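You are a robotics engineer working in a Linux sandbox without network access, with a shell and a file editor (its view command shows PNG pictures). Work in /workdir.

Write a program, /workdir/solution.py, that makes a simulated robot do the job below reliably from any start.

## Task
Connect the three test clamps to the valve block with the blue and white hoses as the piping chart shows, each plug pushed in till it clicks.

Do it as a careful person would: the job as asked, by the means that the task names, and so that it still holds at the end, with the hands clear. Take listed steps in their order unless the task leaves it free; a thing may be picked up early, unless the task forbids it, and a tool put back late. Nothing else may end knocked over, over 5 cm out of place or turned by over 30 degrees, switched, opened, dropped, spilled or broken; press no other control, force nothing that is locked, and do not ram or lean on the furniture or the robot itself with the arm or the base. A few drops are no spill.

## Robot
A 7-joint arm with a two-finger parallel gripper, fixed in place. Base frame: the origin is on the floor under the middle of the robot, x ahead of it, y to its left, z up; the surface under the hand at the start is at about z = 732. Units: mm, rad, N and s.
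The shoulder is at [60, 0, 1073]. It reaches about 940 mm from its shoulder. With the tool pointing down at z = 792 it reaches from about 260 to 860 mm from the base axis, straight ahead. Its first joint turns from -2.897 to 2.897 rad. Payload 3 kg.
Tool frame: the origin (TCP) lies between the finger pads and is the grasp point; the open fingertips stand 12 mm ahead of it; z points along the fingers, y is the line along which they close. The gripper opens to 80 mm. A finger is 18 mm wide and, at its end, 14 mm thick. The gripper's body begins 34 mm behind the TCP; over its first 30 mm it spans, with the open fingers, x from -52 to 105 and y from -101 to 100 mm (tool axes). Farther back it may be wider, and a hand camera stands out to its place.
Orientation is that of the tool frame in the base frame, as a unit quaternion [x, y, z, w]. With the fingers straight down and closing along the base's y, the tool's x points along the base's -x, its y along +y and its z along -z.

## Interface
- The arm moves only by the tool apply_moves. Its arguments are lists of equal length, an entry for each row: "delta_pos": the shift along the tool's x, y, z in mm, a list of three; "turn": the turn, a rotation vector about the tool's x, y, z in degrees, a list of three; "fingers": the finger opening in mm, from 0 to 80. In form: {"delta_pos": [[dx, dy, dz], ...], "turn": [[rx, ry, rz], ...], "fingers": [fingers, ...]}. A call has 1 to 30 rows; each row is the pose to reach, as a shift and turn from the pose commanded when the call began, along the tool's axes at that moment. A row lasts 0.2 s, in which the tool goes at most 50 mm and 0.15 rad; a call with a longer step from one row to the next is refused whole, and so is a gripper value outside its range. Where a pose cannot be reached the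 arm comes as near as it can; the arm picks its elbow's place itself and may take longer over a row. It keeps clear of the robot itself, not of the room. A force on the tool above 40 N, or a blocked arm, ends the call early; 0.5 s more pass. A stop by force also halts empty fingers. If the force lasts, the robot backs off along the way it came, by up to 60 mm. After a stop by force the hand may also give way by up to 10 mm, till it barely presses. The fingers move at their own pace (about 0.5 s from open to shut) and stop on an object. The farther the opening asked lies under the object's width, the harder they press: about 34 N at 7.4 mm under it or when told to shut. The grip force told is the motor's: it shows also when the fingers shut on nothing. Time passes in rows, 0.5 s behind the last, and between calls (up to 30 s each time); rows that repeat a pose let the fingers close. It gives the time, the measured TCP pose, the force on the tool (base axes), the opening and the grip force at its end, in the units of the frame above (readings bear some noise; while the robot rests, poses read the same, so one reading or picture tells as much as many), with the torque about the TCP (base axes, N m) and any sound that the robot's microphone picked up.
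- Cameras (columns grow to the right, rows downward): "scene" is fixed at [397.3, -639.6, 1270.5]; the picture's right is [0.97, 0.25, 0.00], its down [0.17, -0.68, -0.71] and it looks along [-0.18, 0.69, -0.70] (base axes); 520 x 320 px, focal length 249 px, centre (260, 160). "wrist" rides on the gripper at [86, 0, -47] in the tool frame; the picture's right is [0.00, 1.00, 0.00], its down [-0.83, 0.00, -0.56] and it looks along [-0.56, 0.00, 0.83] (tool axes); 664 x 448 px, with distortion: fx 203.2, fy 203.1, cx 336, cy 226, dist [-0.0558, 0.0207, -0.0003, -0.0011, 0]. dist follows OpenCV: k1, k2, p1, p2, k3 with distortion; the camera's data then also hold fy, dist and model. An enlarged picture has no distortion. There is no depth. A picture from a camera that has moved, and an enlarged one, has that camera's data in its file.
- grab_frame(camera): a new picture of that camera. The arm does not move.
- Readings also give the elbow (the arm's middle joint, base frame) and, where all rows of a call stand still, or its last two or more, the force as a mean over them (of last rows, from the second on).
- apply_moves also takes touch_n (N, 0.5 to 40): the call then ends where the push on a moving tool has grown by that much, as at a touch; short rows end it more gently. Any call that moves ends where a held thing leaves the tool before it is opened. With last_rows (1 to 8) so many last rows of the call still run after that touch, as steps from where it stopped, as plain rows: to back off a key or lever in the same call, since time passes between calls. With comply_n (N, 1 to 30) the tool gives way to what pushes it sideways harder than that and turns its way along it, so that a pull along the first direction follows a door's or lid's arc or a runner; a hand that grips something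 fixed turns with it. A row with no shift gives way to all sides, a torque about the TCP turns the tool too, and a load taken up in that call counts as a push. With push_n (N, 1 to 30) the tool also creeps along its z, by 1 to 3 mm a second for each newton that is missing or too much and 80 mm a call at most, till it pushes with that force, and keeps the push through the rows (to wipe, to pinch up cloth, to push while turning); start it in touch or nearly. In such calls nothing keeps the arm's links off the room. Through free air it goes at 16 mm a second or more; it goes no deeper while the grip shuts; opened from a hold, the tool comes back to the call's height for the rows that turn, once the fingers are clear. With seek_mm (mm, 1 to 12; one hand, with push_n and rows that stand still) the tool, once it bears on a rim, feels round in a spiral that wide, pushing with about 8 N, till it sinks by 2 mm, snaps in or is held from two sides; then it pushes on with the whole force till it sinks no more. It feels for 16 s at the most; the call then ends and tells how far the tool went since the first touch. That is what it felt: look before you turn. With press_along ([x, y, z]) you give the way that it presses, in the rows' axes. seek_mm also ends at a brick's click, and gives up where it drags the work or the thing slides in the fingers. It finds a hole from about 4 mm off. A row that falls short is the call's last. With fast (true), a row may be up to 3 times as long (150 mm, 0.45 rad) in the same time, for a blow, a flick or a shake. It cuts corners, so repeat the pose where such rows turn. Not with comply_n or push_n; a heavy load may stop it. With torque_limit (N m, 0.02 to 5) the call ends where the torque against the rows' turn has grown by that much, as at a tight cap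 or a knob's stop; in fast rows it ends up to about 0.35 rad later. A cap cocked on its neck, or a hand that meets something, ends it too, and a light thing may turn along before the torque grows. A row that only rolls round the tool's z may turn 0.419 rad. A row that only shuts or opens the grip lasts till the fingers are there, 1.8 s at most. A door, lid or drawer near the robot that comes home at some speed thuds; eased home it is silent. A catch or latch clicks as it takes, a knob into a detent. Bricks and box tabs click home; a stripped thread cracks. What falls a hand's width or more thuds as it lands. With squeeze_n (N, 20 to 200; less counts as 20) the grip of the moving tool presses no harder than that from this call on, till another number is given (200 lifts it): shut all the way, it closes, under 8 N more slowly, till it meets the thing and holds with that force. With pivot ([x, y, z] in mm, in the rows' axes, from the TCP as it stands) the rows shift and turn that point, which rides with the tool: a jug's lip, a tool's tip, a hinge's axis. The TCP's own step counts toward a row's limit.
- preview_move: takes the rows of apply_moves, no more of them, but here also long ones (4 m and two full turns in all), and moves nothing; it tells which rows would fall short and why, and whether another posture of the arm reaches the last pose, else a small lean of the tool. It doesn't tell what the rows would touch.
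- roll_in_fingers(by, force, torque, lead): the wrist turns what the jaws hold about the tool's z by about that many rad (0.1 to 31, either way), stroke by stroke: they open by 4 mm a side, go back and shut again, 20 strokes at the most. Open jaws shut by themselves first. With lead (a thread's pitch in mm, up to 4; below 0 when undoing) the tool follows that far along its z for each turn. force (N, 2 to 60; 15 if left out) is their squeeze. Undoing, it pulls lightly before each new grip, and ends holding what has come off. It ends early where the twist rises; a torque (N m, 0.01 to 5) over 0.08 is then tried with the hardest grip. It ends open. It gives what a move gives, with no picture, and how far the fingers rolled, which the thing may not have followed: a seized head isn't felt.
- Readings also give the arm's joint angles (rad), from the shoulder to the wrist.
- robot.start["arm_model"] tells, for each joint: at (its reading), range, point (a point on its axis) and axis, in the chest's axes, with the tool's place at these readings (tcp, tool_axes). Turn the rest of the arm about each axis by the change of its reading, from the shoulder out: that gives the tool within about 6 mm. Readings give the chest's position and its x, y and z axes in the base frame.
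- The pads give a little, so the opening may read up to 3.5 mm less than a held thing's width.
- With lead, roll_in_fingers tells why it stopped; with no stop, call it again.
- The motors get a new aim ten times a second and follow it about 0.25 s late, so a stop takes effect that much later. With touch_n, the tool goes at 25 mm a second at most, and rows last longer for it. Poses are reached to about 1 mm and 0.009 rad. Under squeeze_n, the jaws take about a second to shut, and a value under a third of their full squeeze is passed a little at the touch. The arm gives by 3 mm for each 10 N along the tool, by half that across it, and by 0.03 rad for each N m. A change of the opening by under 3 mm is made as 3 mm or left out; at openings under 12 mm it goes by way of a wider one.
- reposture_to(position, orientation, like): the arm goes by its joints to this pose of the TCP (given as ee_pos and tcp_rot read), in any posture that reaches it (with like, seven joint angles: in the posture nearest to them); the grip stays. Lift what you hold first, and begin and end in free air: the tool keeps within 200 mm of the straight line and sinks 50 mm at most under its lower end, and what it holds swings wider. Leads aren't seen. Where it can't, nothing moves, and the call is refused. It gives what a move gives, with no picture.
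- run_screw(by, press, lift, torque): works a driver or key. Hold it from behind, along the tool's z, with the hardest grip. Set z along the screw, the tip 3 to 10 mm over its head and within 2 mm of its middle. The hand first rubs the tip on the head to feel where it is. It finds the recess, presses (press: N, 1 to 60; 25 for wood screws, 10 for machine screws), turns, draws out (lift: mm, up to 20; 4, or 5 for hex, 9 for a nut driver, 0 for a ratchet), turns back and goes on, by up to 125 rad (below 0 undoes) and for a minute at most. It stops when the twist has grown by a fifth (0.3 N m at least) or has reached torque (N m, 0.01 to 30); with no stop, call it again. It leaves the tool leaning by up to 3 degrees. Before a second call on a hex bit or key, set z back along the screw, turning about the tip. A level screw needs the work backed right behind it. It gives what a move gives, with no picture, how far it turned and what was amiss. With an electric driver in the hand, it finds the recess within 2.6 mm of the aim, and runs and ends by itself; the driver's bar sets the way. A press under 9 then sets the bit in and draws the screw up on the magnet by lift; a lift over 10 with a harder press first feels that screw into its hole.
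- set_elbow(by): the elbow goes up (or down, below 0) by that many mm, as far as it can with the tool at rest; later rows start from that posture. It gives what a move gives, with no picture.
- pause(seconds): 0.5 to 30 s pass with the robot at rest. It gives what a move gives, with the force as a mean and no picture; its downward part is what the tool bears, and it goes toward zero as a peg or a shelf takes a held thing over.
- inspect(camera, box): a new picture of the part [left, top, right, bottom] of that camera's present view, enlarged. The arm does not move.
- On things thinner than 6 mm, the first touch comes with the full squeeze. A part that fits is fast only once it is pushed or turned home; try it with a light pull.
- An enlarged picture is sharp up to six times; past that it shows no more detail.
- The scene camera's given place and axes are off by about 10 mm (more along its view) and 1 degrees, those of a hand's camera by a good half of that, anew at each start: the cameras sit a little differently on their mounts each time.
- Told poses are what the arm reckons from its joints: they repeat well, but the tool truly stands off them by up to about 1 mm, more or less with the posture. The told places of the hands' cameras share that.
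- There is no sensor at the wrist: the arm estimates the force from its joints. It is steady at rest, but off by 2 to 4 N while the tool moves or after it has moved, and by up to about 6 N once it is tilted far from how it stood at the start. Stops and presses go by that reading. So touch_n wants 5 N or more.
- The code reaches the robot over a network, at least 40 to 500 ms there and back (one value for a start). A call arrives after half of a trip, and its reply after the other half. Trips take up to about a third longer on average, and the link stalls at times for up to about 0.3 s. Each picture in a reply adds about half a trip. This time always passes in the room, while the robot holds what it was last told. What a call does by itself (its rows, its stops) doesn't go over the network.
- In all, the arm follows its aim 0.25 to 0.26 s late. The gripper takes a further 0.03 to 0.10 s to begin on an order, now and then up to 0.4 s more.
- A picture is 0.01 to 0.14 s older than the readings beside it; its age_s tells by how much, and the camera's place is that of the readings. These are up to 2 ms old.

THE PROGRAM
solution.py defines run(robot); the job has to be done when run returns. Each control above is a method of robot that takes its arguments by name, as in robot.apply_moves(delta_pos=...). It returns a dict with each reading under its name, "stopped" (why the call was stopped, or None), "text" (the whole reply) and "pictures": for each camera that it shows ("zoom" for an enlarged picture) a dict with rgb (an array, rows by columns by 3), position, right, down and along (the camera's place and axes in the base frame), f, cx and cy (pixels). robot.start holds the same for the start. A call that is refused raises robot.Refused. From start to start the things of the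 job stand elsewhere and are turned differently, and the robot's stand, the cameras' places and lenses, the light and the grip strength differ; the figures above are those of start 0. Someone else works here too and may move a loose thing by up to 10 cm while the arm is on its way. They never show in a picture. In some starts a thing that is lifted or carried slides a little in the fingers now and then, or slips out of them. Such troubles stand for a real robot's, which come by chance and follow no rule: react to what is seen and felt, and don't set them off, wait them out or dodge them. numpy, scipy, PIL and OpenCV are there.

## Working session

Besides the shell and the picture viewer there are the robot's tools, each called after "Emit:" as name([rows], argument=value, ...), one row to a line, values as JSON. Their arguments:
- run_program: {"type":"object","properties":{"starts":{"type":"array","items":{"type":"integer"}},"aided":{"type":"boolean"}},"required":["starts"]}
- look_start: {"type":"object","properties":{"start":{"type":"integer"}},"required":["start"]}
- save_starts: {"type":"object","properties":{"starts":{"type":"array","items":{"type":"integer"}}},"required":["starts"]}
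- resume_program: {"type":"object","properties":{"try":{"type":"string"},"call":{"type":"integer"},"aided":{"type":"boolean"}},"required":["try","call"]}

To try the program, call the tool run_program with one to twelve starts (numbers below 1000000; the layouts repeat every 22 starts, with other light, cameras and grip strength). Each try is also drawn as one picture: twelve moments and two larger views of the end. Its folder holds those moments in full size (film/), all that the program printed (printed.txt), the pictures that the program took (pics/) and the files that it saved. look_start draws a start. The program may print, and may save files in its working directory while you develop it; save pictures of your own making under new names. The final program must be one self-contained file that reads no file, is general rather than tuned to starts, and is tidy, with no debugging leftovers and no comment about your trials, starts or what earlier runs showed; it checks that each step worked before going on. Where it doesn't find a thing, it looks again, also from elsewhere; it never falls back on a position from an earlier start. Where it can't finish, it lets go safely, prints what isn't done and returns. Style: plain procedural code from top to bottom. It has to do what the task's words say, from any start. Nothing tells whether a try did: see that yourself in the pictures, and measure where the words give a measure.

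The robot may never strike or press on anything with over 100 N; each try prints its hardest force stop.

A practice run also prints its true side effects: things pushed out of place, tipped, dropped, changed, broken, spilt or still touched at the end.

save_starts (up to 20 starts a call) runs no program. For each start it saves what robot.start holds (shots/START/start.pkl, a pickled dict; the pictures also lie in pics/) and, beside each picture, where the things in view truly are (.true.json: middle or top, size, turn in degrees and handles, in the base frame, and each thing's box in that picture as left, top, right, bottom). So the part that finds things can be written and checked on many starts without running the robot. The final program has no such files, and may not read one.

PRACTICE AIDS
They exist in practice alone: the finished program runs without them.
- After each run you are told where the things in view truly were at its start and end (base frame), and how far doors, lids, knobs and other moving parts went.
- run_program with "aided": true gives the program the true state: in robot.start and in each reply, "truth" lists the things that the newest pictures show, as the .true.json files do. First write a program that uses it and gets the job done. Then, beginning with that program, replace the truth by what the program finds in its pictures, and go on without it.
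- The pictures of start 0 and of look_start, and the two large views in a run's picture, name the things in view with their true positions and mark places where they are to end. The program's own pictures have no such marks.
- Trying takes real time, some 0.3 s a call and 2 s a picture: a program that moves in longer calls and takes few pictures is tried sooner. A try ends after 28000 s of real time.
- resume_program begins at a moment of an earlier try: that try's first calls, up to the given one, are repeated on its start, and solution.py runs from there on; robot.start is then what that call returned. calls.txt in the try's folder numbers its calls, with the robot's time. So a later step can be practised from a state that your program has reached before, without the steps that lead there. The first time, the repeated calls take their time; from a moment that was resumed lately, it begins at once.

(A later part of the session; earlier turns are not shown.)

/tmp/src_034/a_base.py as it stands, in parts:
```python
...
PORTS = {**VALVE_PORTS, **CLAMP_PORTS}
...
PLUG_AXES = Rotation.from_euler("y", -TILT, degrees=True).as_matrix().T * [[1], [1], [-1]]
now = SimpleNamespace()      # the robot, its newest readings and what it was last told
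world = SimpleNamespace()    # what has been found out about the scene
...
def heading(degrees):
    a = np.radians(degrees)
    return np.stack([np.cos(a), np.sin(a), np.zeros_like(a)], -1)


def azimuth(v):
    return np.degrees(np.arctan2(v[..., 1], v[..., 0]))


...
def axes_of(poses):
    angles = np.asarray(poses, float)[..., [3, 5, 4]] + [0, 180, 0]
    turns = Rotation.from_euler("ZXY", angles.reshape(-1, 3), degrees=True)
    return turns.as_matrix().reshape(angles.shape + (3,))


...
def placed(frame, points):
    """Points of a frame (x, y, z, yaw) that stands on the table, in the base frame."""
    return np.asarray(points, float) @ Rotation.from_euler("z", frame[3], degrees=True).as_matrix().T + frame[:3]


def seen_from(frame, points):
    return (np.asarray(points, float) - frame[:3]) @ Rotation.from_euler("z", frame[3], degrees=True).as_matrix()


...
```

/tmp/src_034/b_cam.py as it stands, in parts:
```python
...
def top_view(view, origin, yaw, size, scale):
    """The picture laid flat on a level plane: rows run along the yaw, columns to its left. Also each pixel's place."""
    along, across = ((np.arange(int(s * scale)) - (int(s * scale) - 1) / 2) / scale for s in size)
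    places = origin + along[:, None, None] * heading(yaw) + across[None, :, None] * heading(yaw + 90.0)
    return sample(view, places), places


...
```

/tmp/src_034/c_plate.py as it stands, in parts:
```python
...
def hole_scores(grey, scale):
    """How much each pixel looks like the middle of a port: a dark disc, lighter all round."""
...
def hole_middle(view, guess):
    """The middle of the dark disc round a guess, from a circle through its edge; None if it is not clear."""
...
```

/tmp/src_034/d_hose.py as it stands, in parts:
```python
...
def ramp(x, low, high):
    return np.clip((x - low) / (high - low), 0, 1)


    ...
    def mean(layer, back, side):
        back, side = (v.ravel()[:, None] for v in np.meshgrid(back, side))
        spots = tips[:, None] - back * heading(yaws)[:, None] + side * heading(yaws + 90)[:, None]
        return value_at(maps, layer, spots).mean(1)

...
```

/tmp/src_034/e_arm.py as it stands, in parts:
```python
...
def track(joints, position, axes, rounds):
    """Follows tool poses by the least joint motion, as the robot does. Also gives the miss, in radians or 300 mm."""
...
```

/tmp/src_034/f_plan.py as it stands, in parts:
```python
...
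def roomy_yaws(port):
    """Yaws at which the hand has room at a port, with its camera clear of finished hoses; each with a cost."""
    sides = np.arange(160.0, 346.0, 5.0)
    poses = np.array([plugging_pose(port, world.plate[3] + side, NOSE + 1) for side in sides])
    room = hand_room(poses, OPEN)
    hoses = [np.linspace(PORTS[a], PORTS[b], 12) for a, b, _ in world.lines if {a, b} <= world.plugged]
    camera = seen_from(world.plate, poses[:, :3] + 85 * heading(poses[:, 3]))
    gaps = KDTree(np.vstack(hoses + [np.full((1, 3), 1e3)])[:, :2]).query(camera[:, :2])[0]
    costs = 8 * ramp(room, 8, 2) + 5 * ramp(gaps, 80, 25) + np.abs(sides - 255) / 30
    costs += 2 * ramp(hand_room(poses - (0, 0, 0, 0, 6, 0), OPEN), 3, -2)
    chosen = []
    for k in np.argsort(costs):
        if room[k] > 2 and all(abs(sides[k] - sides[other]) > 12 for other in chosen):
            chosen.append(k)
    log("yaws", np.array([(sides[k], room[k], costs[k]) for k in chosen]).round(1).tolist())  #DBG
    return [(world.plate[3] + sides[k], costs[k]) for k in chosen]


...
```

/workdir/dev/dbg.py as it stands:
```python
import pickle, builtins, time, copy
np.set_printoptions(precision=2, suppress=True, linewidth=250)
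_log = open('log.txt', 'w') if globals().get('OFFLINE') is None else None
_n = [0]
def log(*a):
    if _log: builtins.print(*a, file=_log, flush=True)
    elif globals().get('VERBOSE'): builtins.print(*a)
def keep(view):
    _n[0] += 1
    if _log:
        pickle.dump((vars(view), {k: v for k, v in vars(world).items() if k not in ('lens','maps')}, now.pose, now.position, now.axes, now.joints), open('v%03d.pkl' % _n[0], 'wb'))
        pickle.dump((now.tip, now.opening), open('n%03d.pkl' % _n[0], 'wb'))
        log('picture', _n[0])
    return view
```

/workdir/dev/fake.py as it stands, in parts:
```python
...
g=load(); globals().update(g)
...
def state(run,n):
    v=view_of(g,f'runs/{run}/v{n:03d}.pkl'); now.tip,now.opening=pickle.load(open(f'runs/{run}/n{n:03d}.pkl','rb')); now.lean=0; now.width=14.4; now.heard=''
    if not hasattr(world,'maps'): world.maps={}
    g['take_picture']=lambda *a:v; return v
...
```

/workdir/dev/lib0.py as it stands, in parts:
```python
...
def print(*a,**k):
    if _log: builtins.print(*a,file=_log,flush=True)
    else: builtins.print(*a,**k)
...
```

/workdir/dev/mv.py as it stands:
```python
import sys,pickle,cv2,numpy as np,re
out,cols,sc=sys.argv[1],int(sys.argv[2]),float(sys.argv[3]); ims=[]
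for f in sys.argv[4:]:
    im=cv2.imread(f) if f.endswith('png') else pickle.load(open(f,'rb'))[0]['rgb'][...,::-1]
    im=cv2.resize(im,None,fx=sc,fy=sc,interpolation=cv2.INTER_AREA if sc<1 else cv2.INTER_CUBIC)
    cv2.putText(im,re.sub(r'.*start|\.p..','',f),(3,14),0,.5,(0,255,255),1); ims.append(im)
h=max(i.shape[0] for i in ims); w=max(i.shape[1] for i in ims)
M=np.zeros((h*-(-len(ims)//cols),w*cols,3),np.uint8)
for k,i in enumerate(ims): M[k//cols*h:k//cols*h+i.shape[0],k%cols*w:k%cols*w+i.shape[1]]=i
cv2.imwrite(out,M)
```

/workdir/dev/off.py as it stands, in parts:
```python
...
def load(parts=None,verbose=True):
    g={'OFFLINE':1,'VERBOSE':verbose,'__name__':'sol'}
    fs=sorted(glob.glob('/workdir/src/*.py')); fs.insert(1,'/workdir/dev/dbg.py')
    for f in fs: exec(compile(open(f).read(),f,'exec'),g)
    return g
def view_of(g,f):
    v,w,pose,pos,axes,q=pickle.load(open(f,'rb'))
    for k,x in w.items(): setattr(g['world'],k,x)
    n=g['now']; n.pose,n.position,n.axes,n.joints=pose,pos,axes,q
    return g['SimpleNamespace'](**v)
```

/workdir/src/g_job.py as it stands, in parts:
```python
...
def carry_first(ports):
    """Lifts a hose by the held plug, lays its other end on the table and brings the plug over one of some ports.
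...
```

View /workdir/v/a.png

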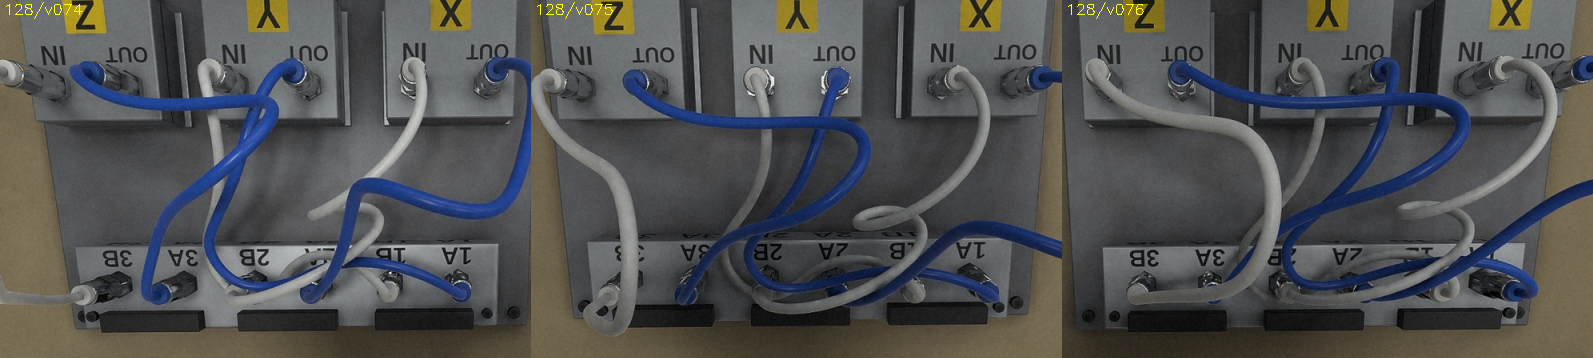

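```bash
cd /workdir; cat dev/off.py; cat dev/t20.py; cat dev/fake.py; python3 dev/lc.py 034_start121 0 60 | cut -c1-260; grep -l "^check" runs/*/log.txt | wc -l
```

```text
import glob,pickle,sys
def load(parts=None,verbose=True):
    g={'OFFLINE':1,'VERBOSE':verbose,'__name__':'sol'}
    fs=sorted(glob.glob('/workdir/src/*.py')); fs.insert(1,'/workdir/dev/dbg.py')
    for f in fs: exec(compile(open(f).read(),f,'exec'),g)
    return g
def view_of(g,f):
    v,w,pose,pos,axes,q=pickle.load(open(f,'rb'))
    for k,x in w.items(): setattr(g['world'],k,x)
    n=g['now']; n.pose,n.position,n.axes,n.joints=pose,pos,axes,q
    return g['SimpleNamespace'](**v)
exec(open('dev/fake.py').read())
_l=g['log']; g['log']=lambda *a: None
def bw(ways,opening,extra=0.):
    rows, postures, miss = rehearse([[now.pose, *way] for way in ways], now.joints)
    margin = np.minimum(postures - world.arm.low, world.arm.high - postures).min(2)
    steps = np.abs(np.diff(postures, axis=1)).max(2)
    parts=np.array([extra+0*miss,steps.sum(1),20 * ramp(steps.max(1), 0.4, 1.0),8 * ramp(margin[:, -1], 0.3, 0), 4 * ramp(margin.min(1), 0.2, 0),10 * ramp(np.abs(postures[..., 2]).max(1), 0.8, 1.6)])
    c=parts.sum(0); keys=[(round((w[-1][3]-world.plate[3])%360),round(seen_from(world.plate,w[-1][:3])[0]/60)) for w in ways]
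    print('from yaw %.0f'%(now.pose[3]-world.plate[3]),now.joints)
    for key in dict.fromkeys(keys):
        ks=[k for k in range(len(ways)) if keys[k]==key]; k=min(ks,key=lambda k:c[k]+100*(miss[k]>.025)+miss[k]*100)
        if parts[0,k]<22: print(key,'miss %.2f'%miss[k],parts[:,k].round(1),'room %.0f arm %.0f'%(hand_room(rows[k],opening).min(),arm_room(postures[k]).min()),postures[k,-1].round(1))
g['best_way']=bw
for r,n,p in eval(sys.argv[1]):
    state(r,n); print(r,p,world.plate); timed(carry_first,p)
print(world.arm.low,world.arm.high)
import sys,time; sys.path.insert(0,'dev'); from off import *
g=load(); globals().update(g)
class Stop(Exception): pass
def fake_send(rows,**o):
    q=now.joints[None]
    for r in np.asarray(rows,float): q,_=track(q,r[:3],axes_of(r),4)
    now.joints=q[0]; now.pose=np.array(rows[-1],float); now.position=now.pose[:3].copy(); now.axes=axes_of(now.pose); return True
g['send']=fake_send
def state(run,n):
    v=view_of(g,f'runs/{run}/v{n:03d}.pkl'); now.tip,now.opening=pickle.load(open(f'runs/{run}/n{n:03d}.pkl','rb')); now.lean=0; now.width=14.4; now.heard=''
    if not hasattr(world,'maps'): world.maps={}
    g['take_picture']=lambda *a:v; return v
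def resurvey(run,n,side):
    state(run,n); l=g['look_down_from']; g['look_down_from']=lambda *a:None; m=survey(side,0); g['look_down_from']=l; return m
def timed(f,*a):
    t=time.time()
    try: f(*a)
    except Trouble as e: print('TROUBLE',e)
    print('   -- %s %.1f s'%(f.__name__,time.time()-t))
#7 t21 1A Y OUT blue -: took(0.4,14.3) #10[39.1 -2.7(-8.7) L-2.6] 1A,y300,t75 #11[41.0 -10.3(-8.3) L1.4] d3.4 d10.3 d15.4S
#12 t78 1A Y OUT blue 1A: aside#12 took(-0.2,14.6) #16[38.9 -3.8(-8.1) L-3.3] #17[40.7 -10.6(-8.4) L-1.4] d2.8 d9.6 d9.8 d14.6S
#18 t183 1B Y IN white -: took(0.2,14.6) #21[37.8 -4.0(-8.5) L0.0] 1B,y245,t95 #22[39.8 -12.7(-8.7) L2.9] d0.8 d9.1m[-3.60.4] d10.0 d11.1 d15.0S HOOK#22 HOOK#22
#23 t256 1B Y IN white 1B: took(-1.6,15.1) #26[38.7 -0.7(-6.7) L-3.3] !!left the tool@#26 => the plug was held up or lost on its way
#27 t285 1B Y IN white 1B: took(2.8,14.6) #30[41.3 -5.8(-11.1) L0.0] #31[42.3 -10.2(-11.0) L-6.4] d3.5 d9.7 d11.2 d15.4 #32[36.6 -9.1(-10.6) L-2.9] d5.8 d9.5 d14.0S
#33 t364 X OUT 2A blue -: aside#33 !!thud@#33 took(3.2,14.3) #37[39.7 -7.7(-11.5) L0.0] XOUT,y290,t85 #38[40.9 -12.5(-12.0) L-4.3] d4.2 d8.1 d10.4 d15.0S HOOK#38 HOOK#38 HOOK#38 HOOK#38 HOOK#38 HOOK#38 HOOK#38 HOOK#38 => the hand is caught in a hose HOOK#38 HO
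#39 t526 X OUT 2A blue X OUT: !!pop@#38 aside#39 took(0.8,14.6) #43[37.6 -4.1(-9.1) L-0.4] #44[39.6 -11.1(-9.1) L-0.0] d3.9 d10.1 d15.1S check ['2B', '3A', '3B', 'X IN', 'Y IN', 'Z IN', 'Z OUT']
#48 t638 1B Y IN white 1B: UNPLUG#49 !!left the tool@#50 => the hose in port 1B could not be lifted out check ['1B', '2B', '3A', '3B', 'X IN', 'Y IN', 'Z IN', 'Z OUT']
#54 t688 1B Y IN white -: took(0.4,14.6) #58[37.4 -4.4(-8.7) L-1.9] 1B,y325,t90 #59[39.1 -9.5(-9.0) L-0.7] !!left the tool@#59 => the plug was held up or lost over port 1B
#60 t745 1B Y IN white -: took(-0.4,14.6) #63[37.3 -4.1(-7.9) L-0.4] 1B,y325,t90 #64[37.9 -5.4(-8.4) L-1.4] !!left the tool@#64 => the plug was held up or lost over port 1B
15
```

```bash
cd /workdir; ls runs | tr '\n' ' '; grep -h "^first\|^second" runs/034_*/log.txt | awk '{printf "%s %d %s %s| ", $1, ($2+720)%360, $5, $6}' | fold -w 220 | head -20
```

```text
002_start1 004_start0 005_start0 006_start0 007_start0 007_start1 007_start10 007_start11 007_start2 007_start3 007_start4 007_start5 007_start6 007_start7 007_start8 007_start9 008_start0 009_start0 010_start0 011_start0 012_start0 013_start0 014_start0 015_start0 015_start1 015_start10 015_start11 015_start2 015_start3 015_start4 015_start5 015_start6 015_start7 015_start8 015_start9 016_start0 016_start8 017_start0 017_start1 017_start8 018_start0 018_start1 018_start3 018_start8 019_start1 020_start1 021_start0 021_start1 021_start5 021_start8 022_start8 023_start5 024_start5 025_start5 026_start0 026_start1 026_start5 026_start8 027_start0 027_start1 027_start5 027_start8 028_start0 029_start0 030_start0 030_start5 030_start7 030_start8 031_start5 031_start8 032_start0 032_start7 033_start0 033_start5 033_start7 033_start8 034_start121 034_start122 034_start123 034_start124 034_start125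 034_start126 034_start127 034_start128 035_start121 036_start121 first 300 1A | second 255  | first 245 1B | second 250  | second 250  | first 290 X OUT| second 245  | first 325 1B | first 325 1B | first 325 1B | first 325 1B | first 325 1B | first 335 1B | first 325 1B | first 335 1B
 | first 335 1B | first 335 1B | first 345 1B | first 340 1B | first 335 1B | first 315 1B | first 340 1B | first 340 1B | first 340 1B | first 335 1B | first 340 1B | first 245 1A | second 290  | first 300 1B | second 3
00  | first 245 X OUT| second 245  | first 290 X IN| second 315  | first 240 3A | first 225 3A | second 270  | first 330 3B | second 270  | first 300 1A | second 255  | first 245 1B | second 255  | first 290 X OUT| secon
d 245  | first 335 1B | first 335 1B | first 330 1B | first 335 1B | first 335 1B | first 335 1B | first 335 1B | first 335 1B | first 320 1B | first 315 1B | first 335 1B | first 330 1B | first 325 1B | second 290  | fi
rst 255 X IN| first 300 1A | second 290  | first 245 1B | second 290  | first 250 X OUT| second 245  | first 290 X IN| second 315  | first 225 3A | first 345 3A | second 260  | second 270  | first 195 Z IN| second 270  |
 first 245 1A | second 305  | first 245 1B | first 300 1B | second 320  | first 290 X OUT| second 300  | first 290 X IN| second 300  | first 240 3A | second 255  | first 180 Z IN| second 270  | first 300 1A | second 290 
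 | first 245 1B | second 255  | first 235 X OUT| second 245  | first 290 X IN| second 245  | first 205 Z OUT| second 270  | first 195 Z IN| second 270  | first 255 1A | second 315  | first 245 1B | second 305  | first 29
0 X OUT| first 290 X OUT| first 290 X OUT| first 290 X OUT| first 290 X OUT| first 300 1B | second 310  | first 295 X OUT| first 290 X OUT| first 300 1B | second 315  | first 290 X OUT| second 245  | first 290 X IN| seco
nd 300  | first 225 3A | second 255  | first 180 Z IN| second 270  | first 245 1A | second 255  | first 300 1B | second 290  | first 290 X OUT| second 245  | first 240 X IN| second 245  | first 205 Z OUT| second 270  | f
irst 195 Z IN| second 270  | first 245 X IN| first 250 X IN| second 345  | first 240 X IN| second 345  | second 345  | first 250 X IN| first 250 X IN| 
```

```bash
cd /workdir; python3 - <<'E'
import re
p='src/f_plan.py'; s=open(p).read()
s=s.replace("poses[:, :3] + 85 * heading(poses[:, 3]))","poses[:, :3] + 110 * heading(poses[:, 3]))").replace("5 * ramp(gaps, 80, 25)","15 * ramp(gaps, 50, 15) + 2 * ramp(gaps, 80, 50)")
open(p,'w').write(s)
E
cat > dev/t21.py <<'E'
exec(open('dev/fake.py').read())
import glob,os
from multiprocessing import Pool
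runs=['015_start%d'%k for k in range(11)]+['034_start%d'%k for k in range(121,129)]
def job(r):
    out=[]
    g['log']=lambda *a: None
    v=view_of(g,f'runs/{r}/v008.pkl'); q0=now.joints.copy(); p0=now.pose.copy()
    world.lines=[('1A','Y OUT','blue'),('1B','Y IN','white'),('2A','X OUT','blue'),('2B','X IN','white'),('3A','Z OUT','blue'),('3B','Z IN','white')]
    world.loose=[]; world.shunned=[]; world.maps={}; now.lean=0; now.width=14.4; now.opening=29.
    now.tip=np.array([40,0,-8.3])@PLUG_AXES
    st=state('034_start121',37) if 0 else None
    for ports,plugged in eval(sys.argv[1]):
        world.plugged=set(plugged); res=[]
        for yaw in (0,90,270):
            side=1 if PORTS[ports[0]][1]>0 else -1
            pose=np.r_[placed(world.plate,(40,side*330,70)),world.plate[3]+yaw,47,0]
            az=np.radians(azimuth(pose)); best=None
            for q7 in (-3,-2,-1,0,1,2):
                q,m=track(np.array([[az,.3,0,1.8,0,1.2,q7]]),pose[:3],axes_of(pose),40)
                if m[0]<.01 and (best is None or abs(q[0,2])+abs(q[0,4])/3<best[0]): best=abs(q[0,2])+abs(q[0,4])/3,q[0]
            if best is None: res.append('--'); continue
            now.joints=best[1]; now.pose=pose; now.position=pose[:3]; now.axes=axes_of(pose)
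            try:
                port,_=carry_first(ports); res.append('%s%.0f'%(port.replace(' ','') if len(ports)>1 else '',(now.pose[3]-world.plate[3])%360))
            except Trouble: res.append('no')
        out.append('/'.join(res))
    return '%-13s r%.0f az%.0f yaw%.0f  '%(r,np.linalg.norm(world.plate[:2]),azimuth(world.plate),world.plate[3])+'   '.join(out)
for l in Pool(8).map(job,runs): print(l)
E
nproc; time python3 dev/t21.py "((['X OUT'],['1A','Y OUT','1B','Y IN']),(['X IN'],['1A','Y OUT','1B','Y IN','X OUT','2A']),(['1B'],['1A','Y OUT']),(['1A'],[]))"
```

```text
2Traceback (most recent call last):
  File "/workdir/dev/t21.py", line 29, in <module>
    for l in Pool(8).map(job,runs): print(l)
             ~~~~~~~~~~~^^^^^^^^^^
    return self._map_async(func, iterable, mapstar, chunksize).get()
           ~~~~~~~~~~~~~~~~~~~~~~~~~~~~~~~~~~~~~~~~~~~~~~~~~~~~~~~^^
    raise self._value
    put(task)
    ~~~^^^^^^
    self._send_bytes(_ForkingPickler.dumps(obj))
                     ~~~~~~~~~~~~~~~~~~~~~^^^^^
    cls(buf, protocol).dump(obj)
    ~~~~~~~~~~~~~~~~~~~~~~~^^^^^
_pickle.PicklingError: Can't pickle <function job at 0x7f65f5c65a80>: import of module 'sol' failed

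real	0m1.133s
user	0m1.031s
sys	0m0.206s
```

```bash
cd /workdir; sed -i 's/^for l in Pool(8).map(job,runs): print(l)/for r in runs: print(job(r),flush=True)/' dev/t21.py; time python3 dev/t21.py "((['X OUT'],['1A','Y OUT','1B','Y IN']),(['X IN'],['1A','Y OUT','1B','Y IN','X OUT','2A']),(['1B'],['1A','Y OUT']),(['1A'],[]))"
```

```text
Traceback (most recent call last):
  File "/workdir/dev/t21.py", line 29, in <module>
    for r in runs: print(job(r),flush=True)
                         ~~~^^^
  File "/workdir/dev/t21.py", line 20, in job
    q,m=track(np.array([[az,.3,0,1.8,0,1.2,q7]]),pose[:3],axes_of(pose),40)
        ~~~~~^^^^^^^^^^^^^^^^^^^^^^^^^^^^^^^^^^^^^^^^^^^^^^^^^^^^^^^^^^^^^^
  File "/workdir/src/e_arm.py", line 31, in track
    tcp, tool, points, joint_axes = forward(joints)
                                    ~~~~~~~^^^^^^^^
  File "/workdir/src/e_arm.py", line 16, in forward
    arm = world.arm
          ^^^^^^^^^
AttributeError: 'types.SimpleNamespace' object has no attribute 'arm'

real	0m1.034s
user	0m1.054s
sys	0m0.122s
```

```bash
cd /workdir; python3 - <<'E'
import pickle,glob
for r in ['015_start%d'%k for k in range(12)]+['007_start%d'%k for k in range(3)]:
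    fs=sorted(glob.glob(f'runs/{r}/v*.pkl'))
    if not fs: print(r,'none'); continue
    w=pickle.load(open(fs[-1],'rb'))[1]; print(r,len(fs),list(w),w.get('plate'),w.get('chart'))
E
ls shots | tr '\n' ' '; python3 -c "
import json,glob
f=sorted(glob.glob('/workdir/shots/19/*.true.json')+glob.glob('/workdir/shots/19/pics/*.true.json'))[0]; print(f); print(str(json.load(open(f)))[:1800])"
```

```text
015_start0 9 ['mount', 'plate'] [ 5.55648147e+02 -1.66868976e-02  7.20588038e+02  2.97712554e-01] None
015_start1 9 ['mount', 'plate'] [ 6.04753600e+02  4.96168940e+01  7.20221043e+02 -5.27499408e-03] None
015_start2 9 ['mount', 'plate'] [286.6668681  427.85216433 720.57649998  44.98207165] None
015_start3 9 ['mount', 'plate'] [427.21562328 356.25072482 720.73091362  45.0756216 ] None
015_start4 9 ['mount', 'plate'] [ 4.05347367e+02  5.05608786e+01  7.21188586e+02 -1.82267274e-01] None
015_start5 9 ['mount', 'plate'] [ 4.04627372e+02  1.00241562e+02  7.20915778e+02 -7.10101961e-02] None
015_start6 9 ['mount', 'plate'] [ 4.54458656e+02  5.05995233e+01  7.21130494e+02 -1.18321476e-01] None
015_start7 9 ['mount', 'plate'] [286.5070297  427.85766903 720.6979429   45.10700899] None
015_start8 9 ['mount', 'plate'] [ 6.05103555e+02  1.83719368e-01  7.20915368e+02 -2.40363060e-01] None
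015_start9 9 ['mount', 'plate'] [4.04612413e+02 1.50131036e+02 7.20398785e+02 7.31948861e-02] None
015_start10 9 ['mount', 'plate'] [321.93942158 463.78582145 721.45197145  45.09347857] None
015_start11 9 ['mount', 'plate'] [356.86989699 356.99693625 720.48159976  44.66442531] None
007_start0 none
007_start1 none
007_start2 none
0 1 10 11 12 13 14 15 16 17 18 19 2 20 21 3 4 5 6 7 8 9 /workdir/shots/19/pics/000_scene.true.json
{'time_s': 0.0, 'things': [{'name': 'blue test hose', 'centre': [527.0, 388.0, 727.0], 'corners': [[471.0, 427.0, 726.0], [457.0, 384.0, 732.0], [604.0, 345.0, 728.0], [617.0, 385.0, 728.0]], 'top_z': 732.0, 'box': [307, 148, 337, 157]}, {'name': 'blue hose plug', 'centre': [639.0, 378.0, 728.0], 'size': [16.0, 18.0, 45.0], 'yaw': 161.0, 'tilt': 90, 'foot_top_z': [720.0, 736.0]}, {'name': 'blue hose plug', 'centre': [626.0, 338.0, 728.0], 'size': [16.0, 18.0, 45.0], 'yaw': 164.0, 'tilt': 90, 'foot_top_z': [720.0, 736.0]}, {'name': 'blue test hose', 'centre': [546.0, 507.0, 724.0], 'corners': [[481.0, 535.0, 723.0], [477.0, 492.0, 723.0], [631.0, 477.0, 728.0], [635.0, 519.0, 728.0]], 'top_z': 728.0, 'box': [303, 138, 332, 144]}, {'name': 'blue hose plug', 'centre': [659.0, 517.0, 728.0], 'size': [16.0, 18.0, 45.0], 'yaw': 174.0, 'tilt': 90, 'foot_top_z': [720.0, 736.0]}, {'name': 'blue hose plug', 'centre': [655.0, 475.0, 728.0], 'size': [16.0, 18.0, 45.0], 'yaw': 174.0, 'tilt': 90, 'foot_top_z': [720.0, 736.0]}, {'name': 'blue test hose', 'centre': [537.0, -219.0, 724.0], 'corners': [[613.0, -169.0, 728.0], [467.0, -222.0, 723.0], [482.0, -262.0, 723.0], [627.0, -208.0, 728.0]], 'top_z': 728.0, 'box': [367, 239, 410, 274]}, {'name': 'blue hose plug', 'centre': [635.0, -160.0, 728.0], 'size': [16.0, 18.0, 45.0], 'yaw': -160.0, 'tilt': 90, 'foot_top_z':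 [720.0, 736.0], 'box': [396, 234, 406, 242]}, {'name': 'blue hose plug', 'centre': [649.0, -200.0, 728.0], 'size': [16.0, 18.0, 45.0], 'yaw': -160.0, 'tilt': 90, 'foot_top_z': [720.0, 736.0], 'box': [407, 243, 417, 251]}, {'name': 'white test hose', 'centre': [398.0, 374.0, 724.0], 'corners': [[464.0, 435.0, 728.0], [329.0, 360.0, 723.0], [350.0, 322.0, 723.0], [485.0, 399.0, 728.0]], 'top_z': 728.0, 'box': [287, 148, 313
```

```bash
cd /workdir; python3 - <<'E'
p='dev/t21.py'; s=open(p).read()
s=s.replace("v=view_of(g,f'runs/{r}/v008.pkl'); q0","view_of(g,'runs/034_start121/v008.pkl'); rel=seen_from(world.plate,world.chart[:3])\n    v=view_of(g,f'runs/{r}/v008.pkl')\n    if r[:3]=='015': world.chart=np.r_[placed(world.plate,(200,0,0)),world.plate[3]]\n    q0")
s=s.replace("world.plate[3])+'   '.join(out)","world.plate[3])+'ch%.0f  '%seen_from(world.plate,world.chart[:3])[0]+'   '.join(out)")
open(p,'w').write(s)
E
time python3 dev/t21.py "((['X OUT'],['1A','Y OUT','1B','Y IN']),(['X IN'],['1A','Y OUT','1B','Y IN','X OUT','2A']),(['1B'],['1A','Y OUT']),(['1A'],[]))"
```

```text
015_start0    r556 az-0 yaw0  ch200  235/235/235   245/245/245   245/245/245   245/245/245
015_start1    r607 az5 yaw-0  ch200  235/235/no   245/245/no   245/245/no   245/245/245
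015_start2    r515 az56 yaw45  ch200  250/250/--   245/245/--   245/245/--   300/245/--
015_start3    r556 az40 yaw45  ch200  235/235/235   245/245/245   245/245/245   245/245/245
015_start4    r408 az7 yaw-0  ch200  250/no/250   295/no/295   245/no/245   245/245/245
015_start5    r417 az14 yaw-0  ch200  250/no/250   245/no/245   245/no/245   245/300/245
015_start6    r457 az6 yaw-0  ch200  250/250/250   245/245/245   245/245/245   245/245/245
015_start7    r515 az56 yaw45  ch200  250/250/--   245/245/--   245/245/--   300/245/--
015_start8    r605 az0 yaw-0  ch200  235/235/235   245/245/245   245/245/245   245/245/245
015_start9    r432 az20 yaw0  ch200  250/no/290   245/no/245   245/no/245   300/300/300
015_start10   r565 az55 yaw45  ch200  250/235/--   245/245/--   245/245/--   245/245/--
034_start121  r504 az45 yaw45  ch239  235/235/235   245/245/245   245/245/245   245/245/245
034_start122  r465 az12 yaw0  ch186  250/250/250   245/245/245   300/300/300   300/245/300
034_start123  r514 az56 yaw45  ch223  250/250/--   245/245/--   245/245/--   300/245/--
034_start124  r466 az13 yaw0  ch207  250/250/250   245/245/245   245/245/245   245/245/245
034_start125  r455 az0 yaw0  ch220  235/250/235   245/245/245   245/245/245   245/245/245
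034_start126  r505 az45 yaw45  ch224  235/235/235   245/245/245   245/245/245   245/245/245
034_start127  r455 az-0 yaw-0  ch221  235/250/235   245/245/245   245/245/245   245/245/245
034_start128  r557 az50 yaw45  ch236  250/235/--   245/245/--   245/245/--   245/245/--
real	3m13.050s
user	3m12.670s
sys	0m0.499s
```

```bash
cd /workdir; cat dev/pf.py | head -20; python3 dev/pf.py 034_start121 49 51 | cut -c1-200; echo; python3 dev/pf.py 034_start121 25 27 | cut -c1-200;  python3 dev/mv.py v/a.png 2 0.9 runs/034_start121/v046.pkl runs/034_start121/v048.pkl runs/034_start121/v050.pkl runs/034_start121/v052.pkl
```

```text
"""plate-frame log of sends: pf.py run from to"""
import sys,re,pickle,numpy as np
sys.path.insert(0,'dev'); from off import *
g=load(verbose=False); run=sys.argv[1]; a,b=int(sys.argv[2]),int(sys.argv[3]); view_of(g,f'runs/{run}/v{a:03d}.pkl'); W=g['world']; n=0
for l in open(f'runs/{run}/log.txt'):
    if l.startswith('picture'): n=int(l.split()[1])
    if not a<=n<=b: continue
    if l.startswith('send'):
        v=[np.array(x.split(),float) for x in re.findall(r'\[([^]]*)\]',l)[:3]]; p=g['seen_from'](W.plate,v[0][:3]+v[1]); t=g['seen_from'](W.plate,v[0][:3])
        st=' STOP'+(' touch' if 'changed by' in l else ' '+l.split('stopped')[1][10:50]) if 'stopped' in l else ''
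        print(' t%.0f (%d,%d,%d) y%d p%d'%(float(l.split()[3]),*p,(v[0][3]-W.plate[3])%360,v[0][4]),'F',g['seen_from'](W.plate*(0,0,0,1),v[2]).round().astype(int),'w'+l.split(' w ')[1].split()[0],st+(' of (%d,%d,%d)'%tuple(t) if st else ''))
    elif l.startswith('HOOKED'): print('HOOK lever %.0f %.0f'%tuple(map(float,l.split()[-2:])))
    elif not re.match(r'  rate|  plug|way|yaws|close|slide|elbow|seek',l): print(re.sub(r' +',' ',re.sub(r'(\.\d)\d+',r'\1',l.rstrip()))[:110])
picture 49
doubts []
unplug 1B 325.0
 t654 (116,42,132) y325 p-43 F [ 1 -3  1] w29.4 
 t658 (76,70,80) y325 p-43 F [ 4 -4  9] w29.1 
 t661 (79,69,82) y325 p-43 F [ 8 -3  8] w14.0 
picture 50
 t664 (74,70,106) y325 p-43 F [ 1 -3  0] w0.0 
 t665 (74,70,121) y325 p-43 F [ 1 -3  1] w0.0  STOP  the held thing left the tool; the comma of (73,71,399)
TROUBLE the hose in port 1B could not be lifted out
 t668 (74,70,120) y324 p-42 F [ 1 -3  1] w29.1 
 t675 (87,61,264) y324 p-42 F [ 0 -3  0] w29.1 
 t681 (61,90,323) y180 p22 F [0 0 2] w29.1 
picture 51
 t685 (21,0,323) y180 p22 F [0 1 3] w29.1 

picture 25
 t273 (66,292,14) y118 p47 F [ 1 -3  3] w15.1 
took high -1.6 width 15.1
 t275 (66,292,68) y118 p47 F [ 0 -3  0] w15.1 
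picture 26
held 38.7 -0.2 -0.7 (-6.7) lean -3.3 clear 0.8 width 15.1
second 250.0 extra 1.2
heard thud
 t280 (67,274,136) y250 p-41 F [-1 -3  1] w0.0  STOP  the held thing left the tool; the comma of (-68,-29,234)
TROUBLE the plug was held up or lost on its way
 t283 (67,274,136) y136 p34 F [-1 -3  0] w29.1 
 t285 (77,264,156) y136 p34 F [ 0 -1  1] w29.1 
===== 1B Y IN white 1B
 t289 (91,270,404) y180 p22 F [ 0 -1  0] w29.1 
picture 27
doubts [0.6]
 t295 (85,249,71) y125 p47 F [ 0 -3  1] w35.1 
```

View /workdir/v/a.png

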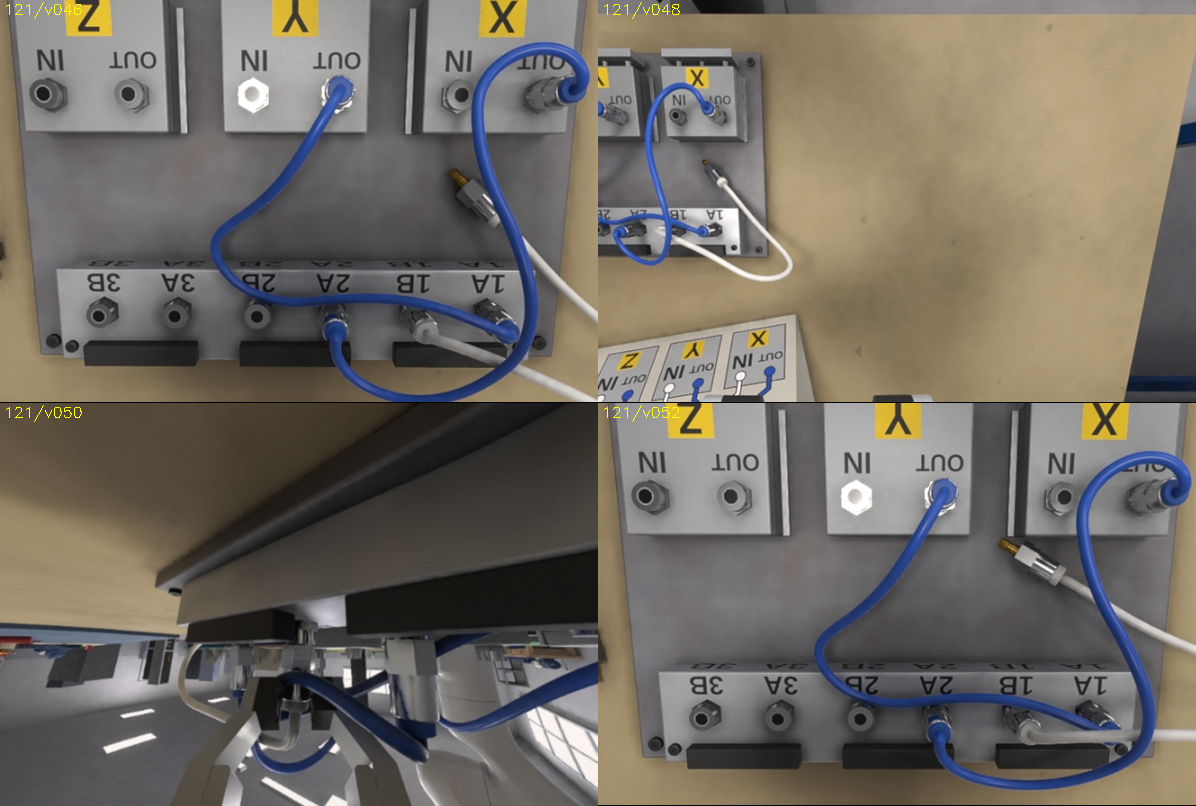

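```bash
cd /workdir; cat > dev/t22.py <<'E'
exec(open('dev/fake.py').read())
import glob
for f in sorted(glob.glob('runs/0[2-9]*/log.txt')):
    n=0; r=f.split('/')[1]
    for l in open(f):
        if l.startswith('picture'): n=int(l.split()[1])
        if l.startswith('check'):
            S={}
            for k in (n-2,n-1,n):
                view=view_of(g,f'runs/{r}/v{k:03d}.pkl')
                if k==n-2: believed=set(world.plugged)
                for port in PORTS:
                    flat, places = top_view(view, placed(world.plate, PORTS[port]), 0.0, (17, 17), 3.0)
                    score, places = hole_scores(flat.mean(-1), 3.0)[19:32, 19:32], places[19:32, 19:32]
                    ok=hole_middle(view, places.reshape(-1, 3)[score.argmax()]) is not None
                    S.setdefault(port,[]).append('%d%s'%(100*score.max(),'*' if ok else ''))
            print(r,n,'IN:',' '.join(p.replace(' ','')+':'+','.join(S[p]) for p in believed if any('*' in s or int(s)>25 for s in S[p])),'| OUT:',' '.join(','.join(S[p]) for p in PORTS if p not in believed))
E
python3 dev/t22.py
```

```text
027_start0 98 IN: 2B:32,25,10 YIN:0,9*,7 | OUT: 
027_start1 65 IN: XIN:0,27,0 YIN:1,13*,16 | OUT: 
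027_start5 58 IN: XIN:68*,80*,80* YIN:5,0*,0 | OUT: 5,80*,80* 0,80*,74* 80*,80*,80* 80*,80*,70* 80*,80*,80*
030_start0 88 IN: 1A:5,26,5 2A:41,20,0 | OUT: 
030_start5 59 IN: YOUT:75*,40*,80* XIN:0,16,4* | OUT: 80*,80*,80* 80*,80*,74* 80*,80*,80* 80*,80*,68* 80*,80*,80*
030_start5 65 IN: 1A:0,80*,80* | OUT: 80*,80*,80* 80*,80*,79* 80*,80*,80* 77*,39*,80* 80*,80*,70* 80*,80*,80*
030_start5 120 IN: 1B:0,0*,6 2B:32,12,23 | OUT: 
030_start7 65 IN: YIN:80*,18*,78* | OUT: 80*,80*,80* 80*,80*,78* 80*,80*,80* 80*,80*,68* 80*,80*,78*
030_start7 73 IN: 1B:18,80*,80* XOUT:0,11,31 | OUT: 80*,80*,80* 80*,80*,77* 80*,80*,80* 80*,21*,80* 80*,80*,66* 80*,80*,77*
030_start7 80 IN: XIN:77*,80*,80* | OUT: 7,80*,80* 80*,80*,80* 80*,80*,74* 80*,80*,80* 80*,18*,80* 80*,80*,68* 80*,80*,79*
030_start7 92 IN: 2A:80*,80*,80* | OUT: 80*,80*,80* 80*,80*,74* 80*,80*,80* 73*,80*,80* 80*,23*,79* 80*,80*,67* 80*,80*,80*
030_start7 118 IN: 1B:76*,80*,80* | OUT: 80*,80*,80* 80*,80*,80* 80*,80*,74* 80*,80*,80* 68*,80*,80* 80*,19*,80* 80*,80*,66* 80*,80*,79*
030_start8 85 IN:  | OUT: 
034_start121 47 IN: YOUT:6,6*,0 YIN:80*,27*,74* 1B:0,9*,4 | OUT: 80*,80*,80* 80*,80*,78* 80*,80*,80* 77,77*,80* 80*,80*,68* 80*,80*,80*
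034_start121 53 IN: YOUT:5,5*,0 1A:0,6,29 | OUT: 0,10,0 80*,80*,80* 80*,80*,75* 80*,80*,80* 9,78*,80* 80*,21*,75* 80*,80*,68* 80*,80*,80*
034_start122 87 IN: XIN:0,19,29 2A:11,11,30 | OUT: 
034_start123 45 IN: YIN:80*,26*,75* 1B:0,9,80* 1A:0,9*,2 | OUT: 80*,80*,80* 80*,80*,80* 80*,80*,80* 80*,80*,80* 66*,79,76 80*,80*,65* 80*,80*,80*
034_start123 52 IN:  | OUT: 76*,80*,80* 80*,80*,80* 80*,80*,80* 80*,80*,80* 80*,80*,80* 80*,12,80* 80*,24*,79* 80*,80*,66* 80*,80*,80*
034_start124 95 IN:  | OUT: 
034_start125 82 IN: 1A:0,36,0 | OUT: 
034_start126 72 IN: YOUT:3,9*,6 XOUT:0,0,26 YIN:2,12*,0 | OUT: 
034_start127 67 IN: YIN:6,14*,10 1B:69*,80*,80* | OUT: 78*,80*,80* 80*,80*,80* 80*,80*,72* 80*,80*,80* 80*,32,79* 66*,7,80* 80*,80*,65* 80*,80*,77*
034_start127 100 IN: YOUT:0,14*,4 YIN:80*,16*,73* | OUT: 77*,80*,80* 80*,80*,80* 80*,80*,0 80*,80*,80* 80*,38,80* 80*,80*,65* 80*,80*,76*
034_start127 161 IN: YOUT:4,42,0 | OUT: 
034_start128 76 IN: 2B:4,7,27* XOUT:0,1,26 | OUT: 
034_start128 82 IN: 3A:28,7,0 | OUT: 0,18,14 62*,65*,80*
034_start128 159 IN:  | OUT: 0,0,25
```

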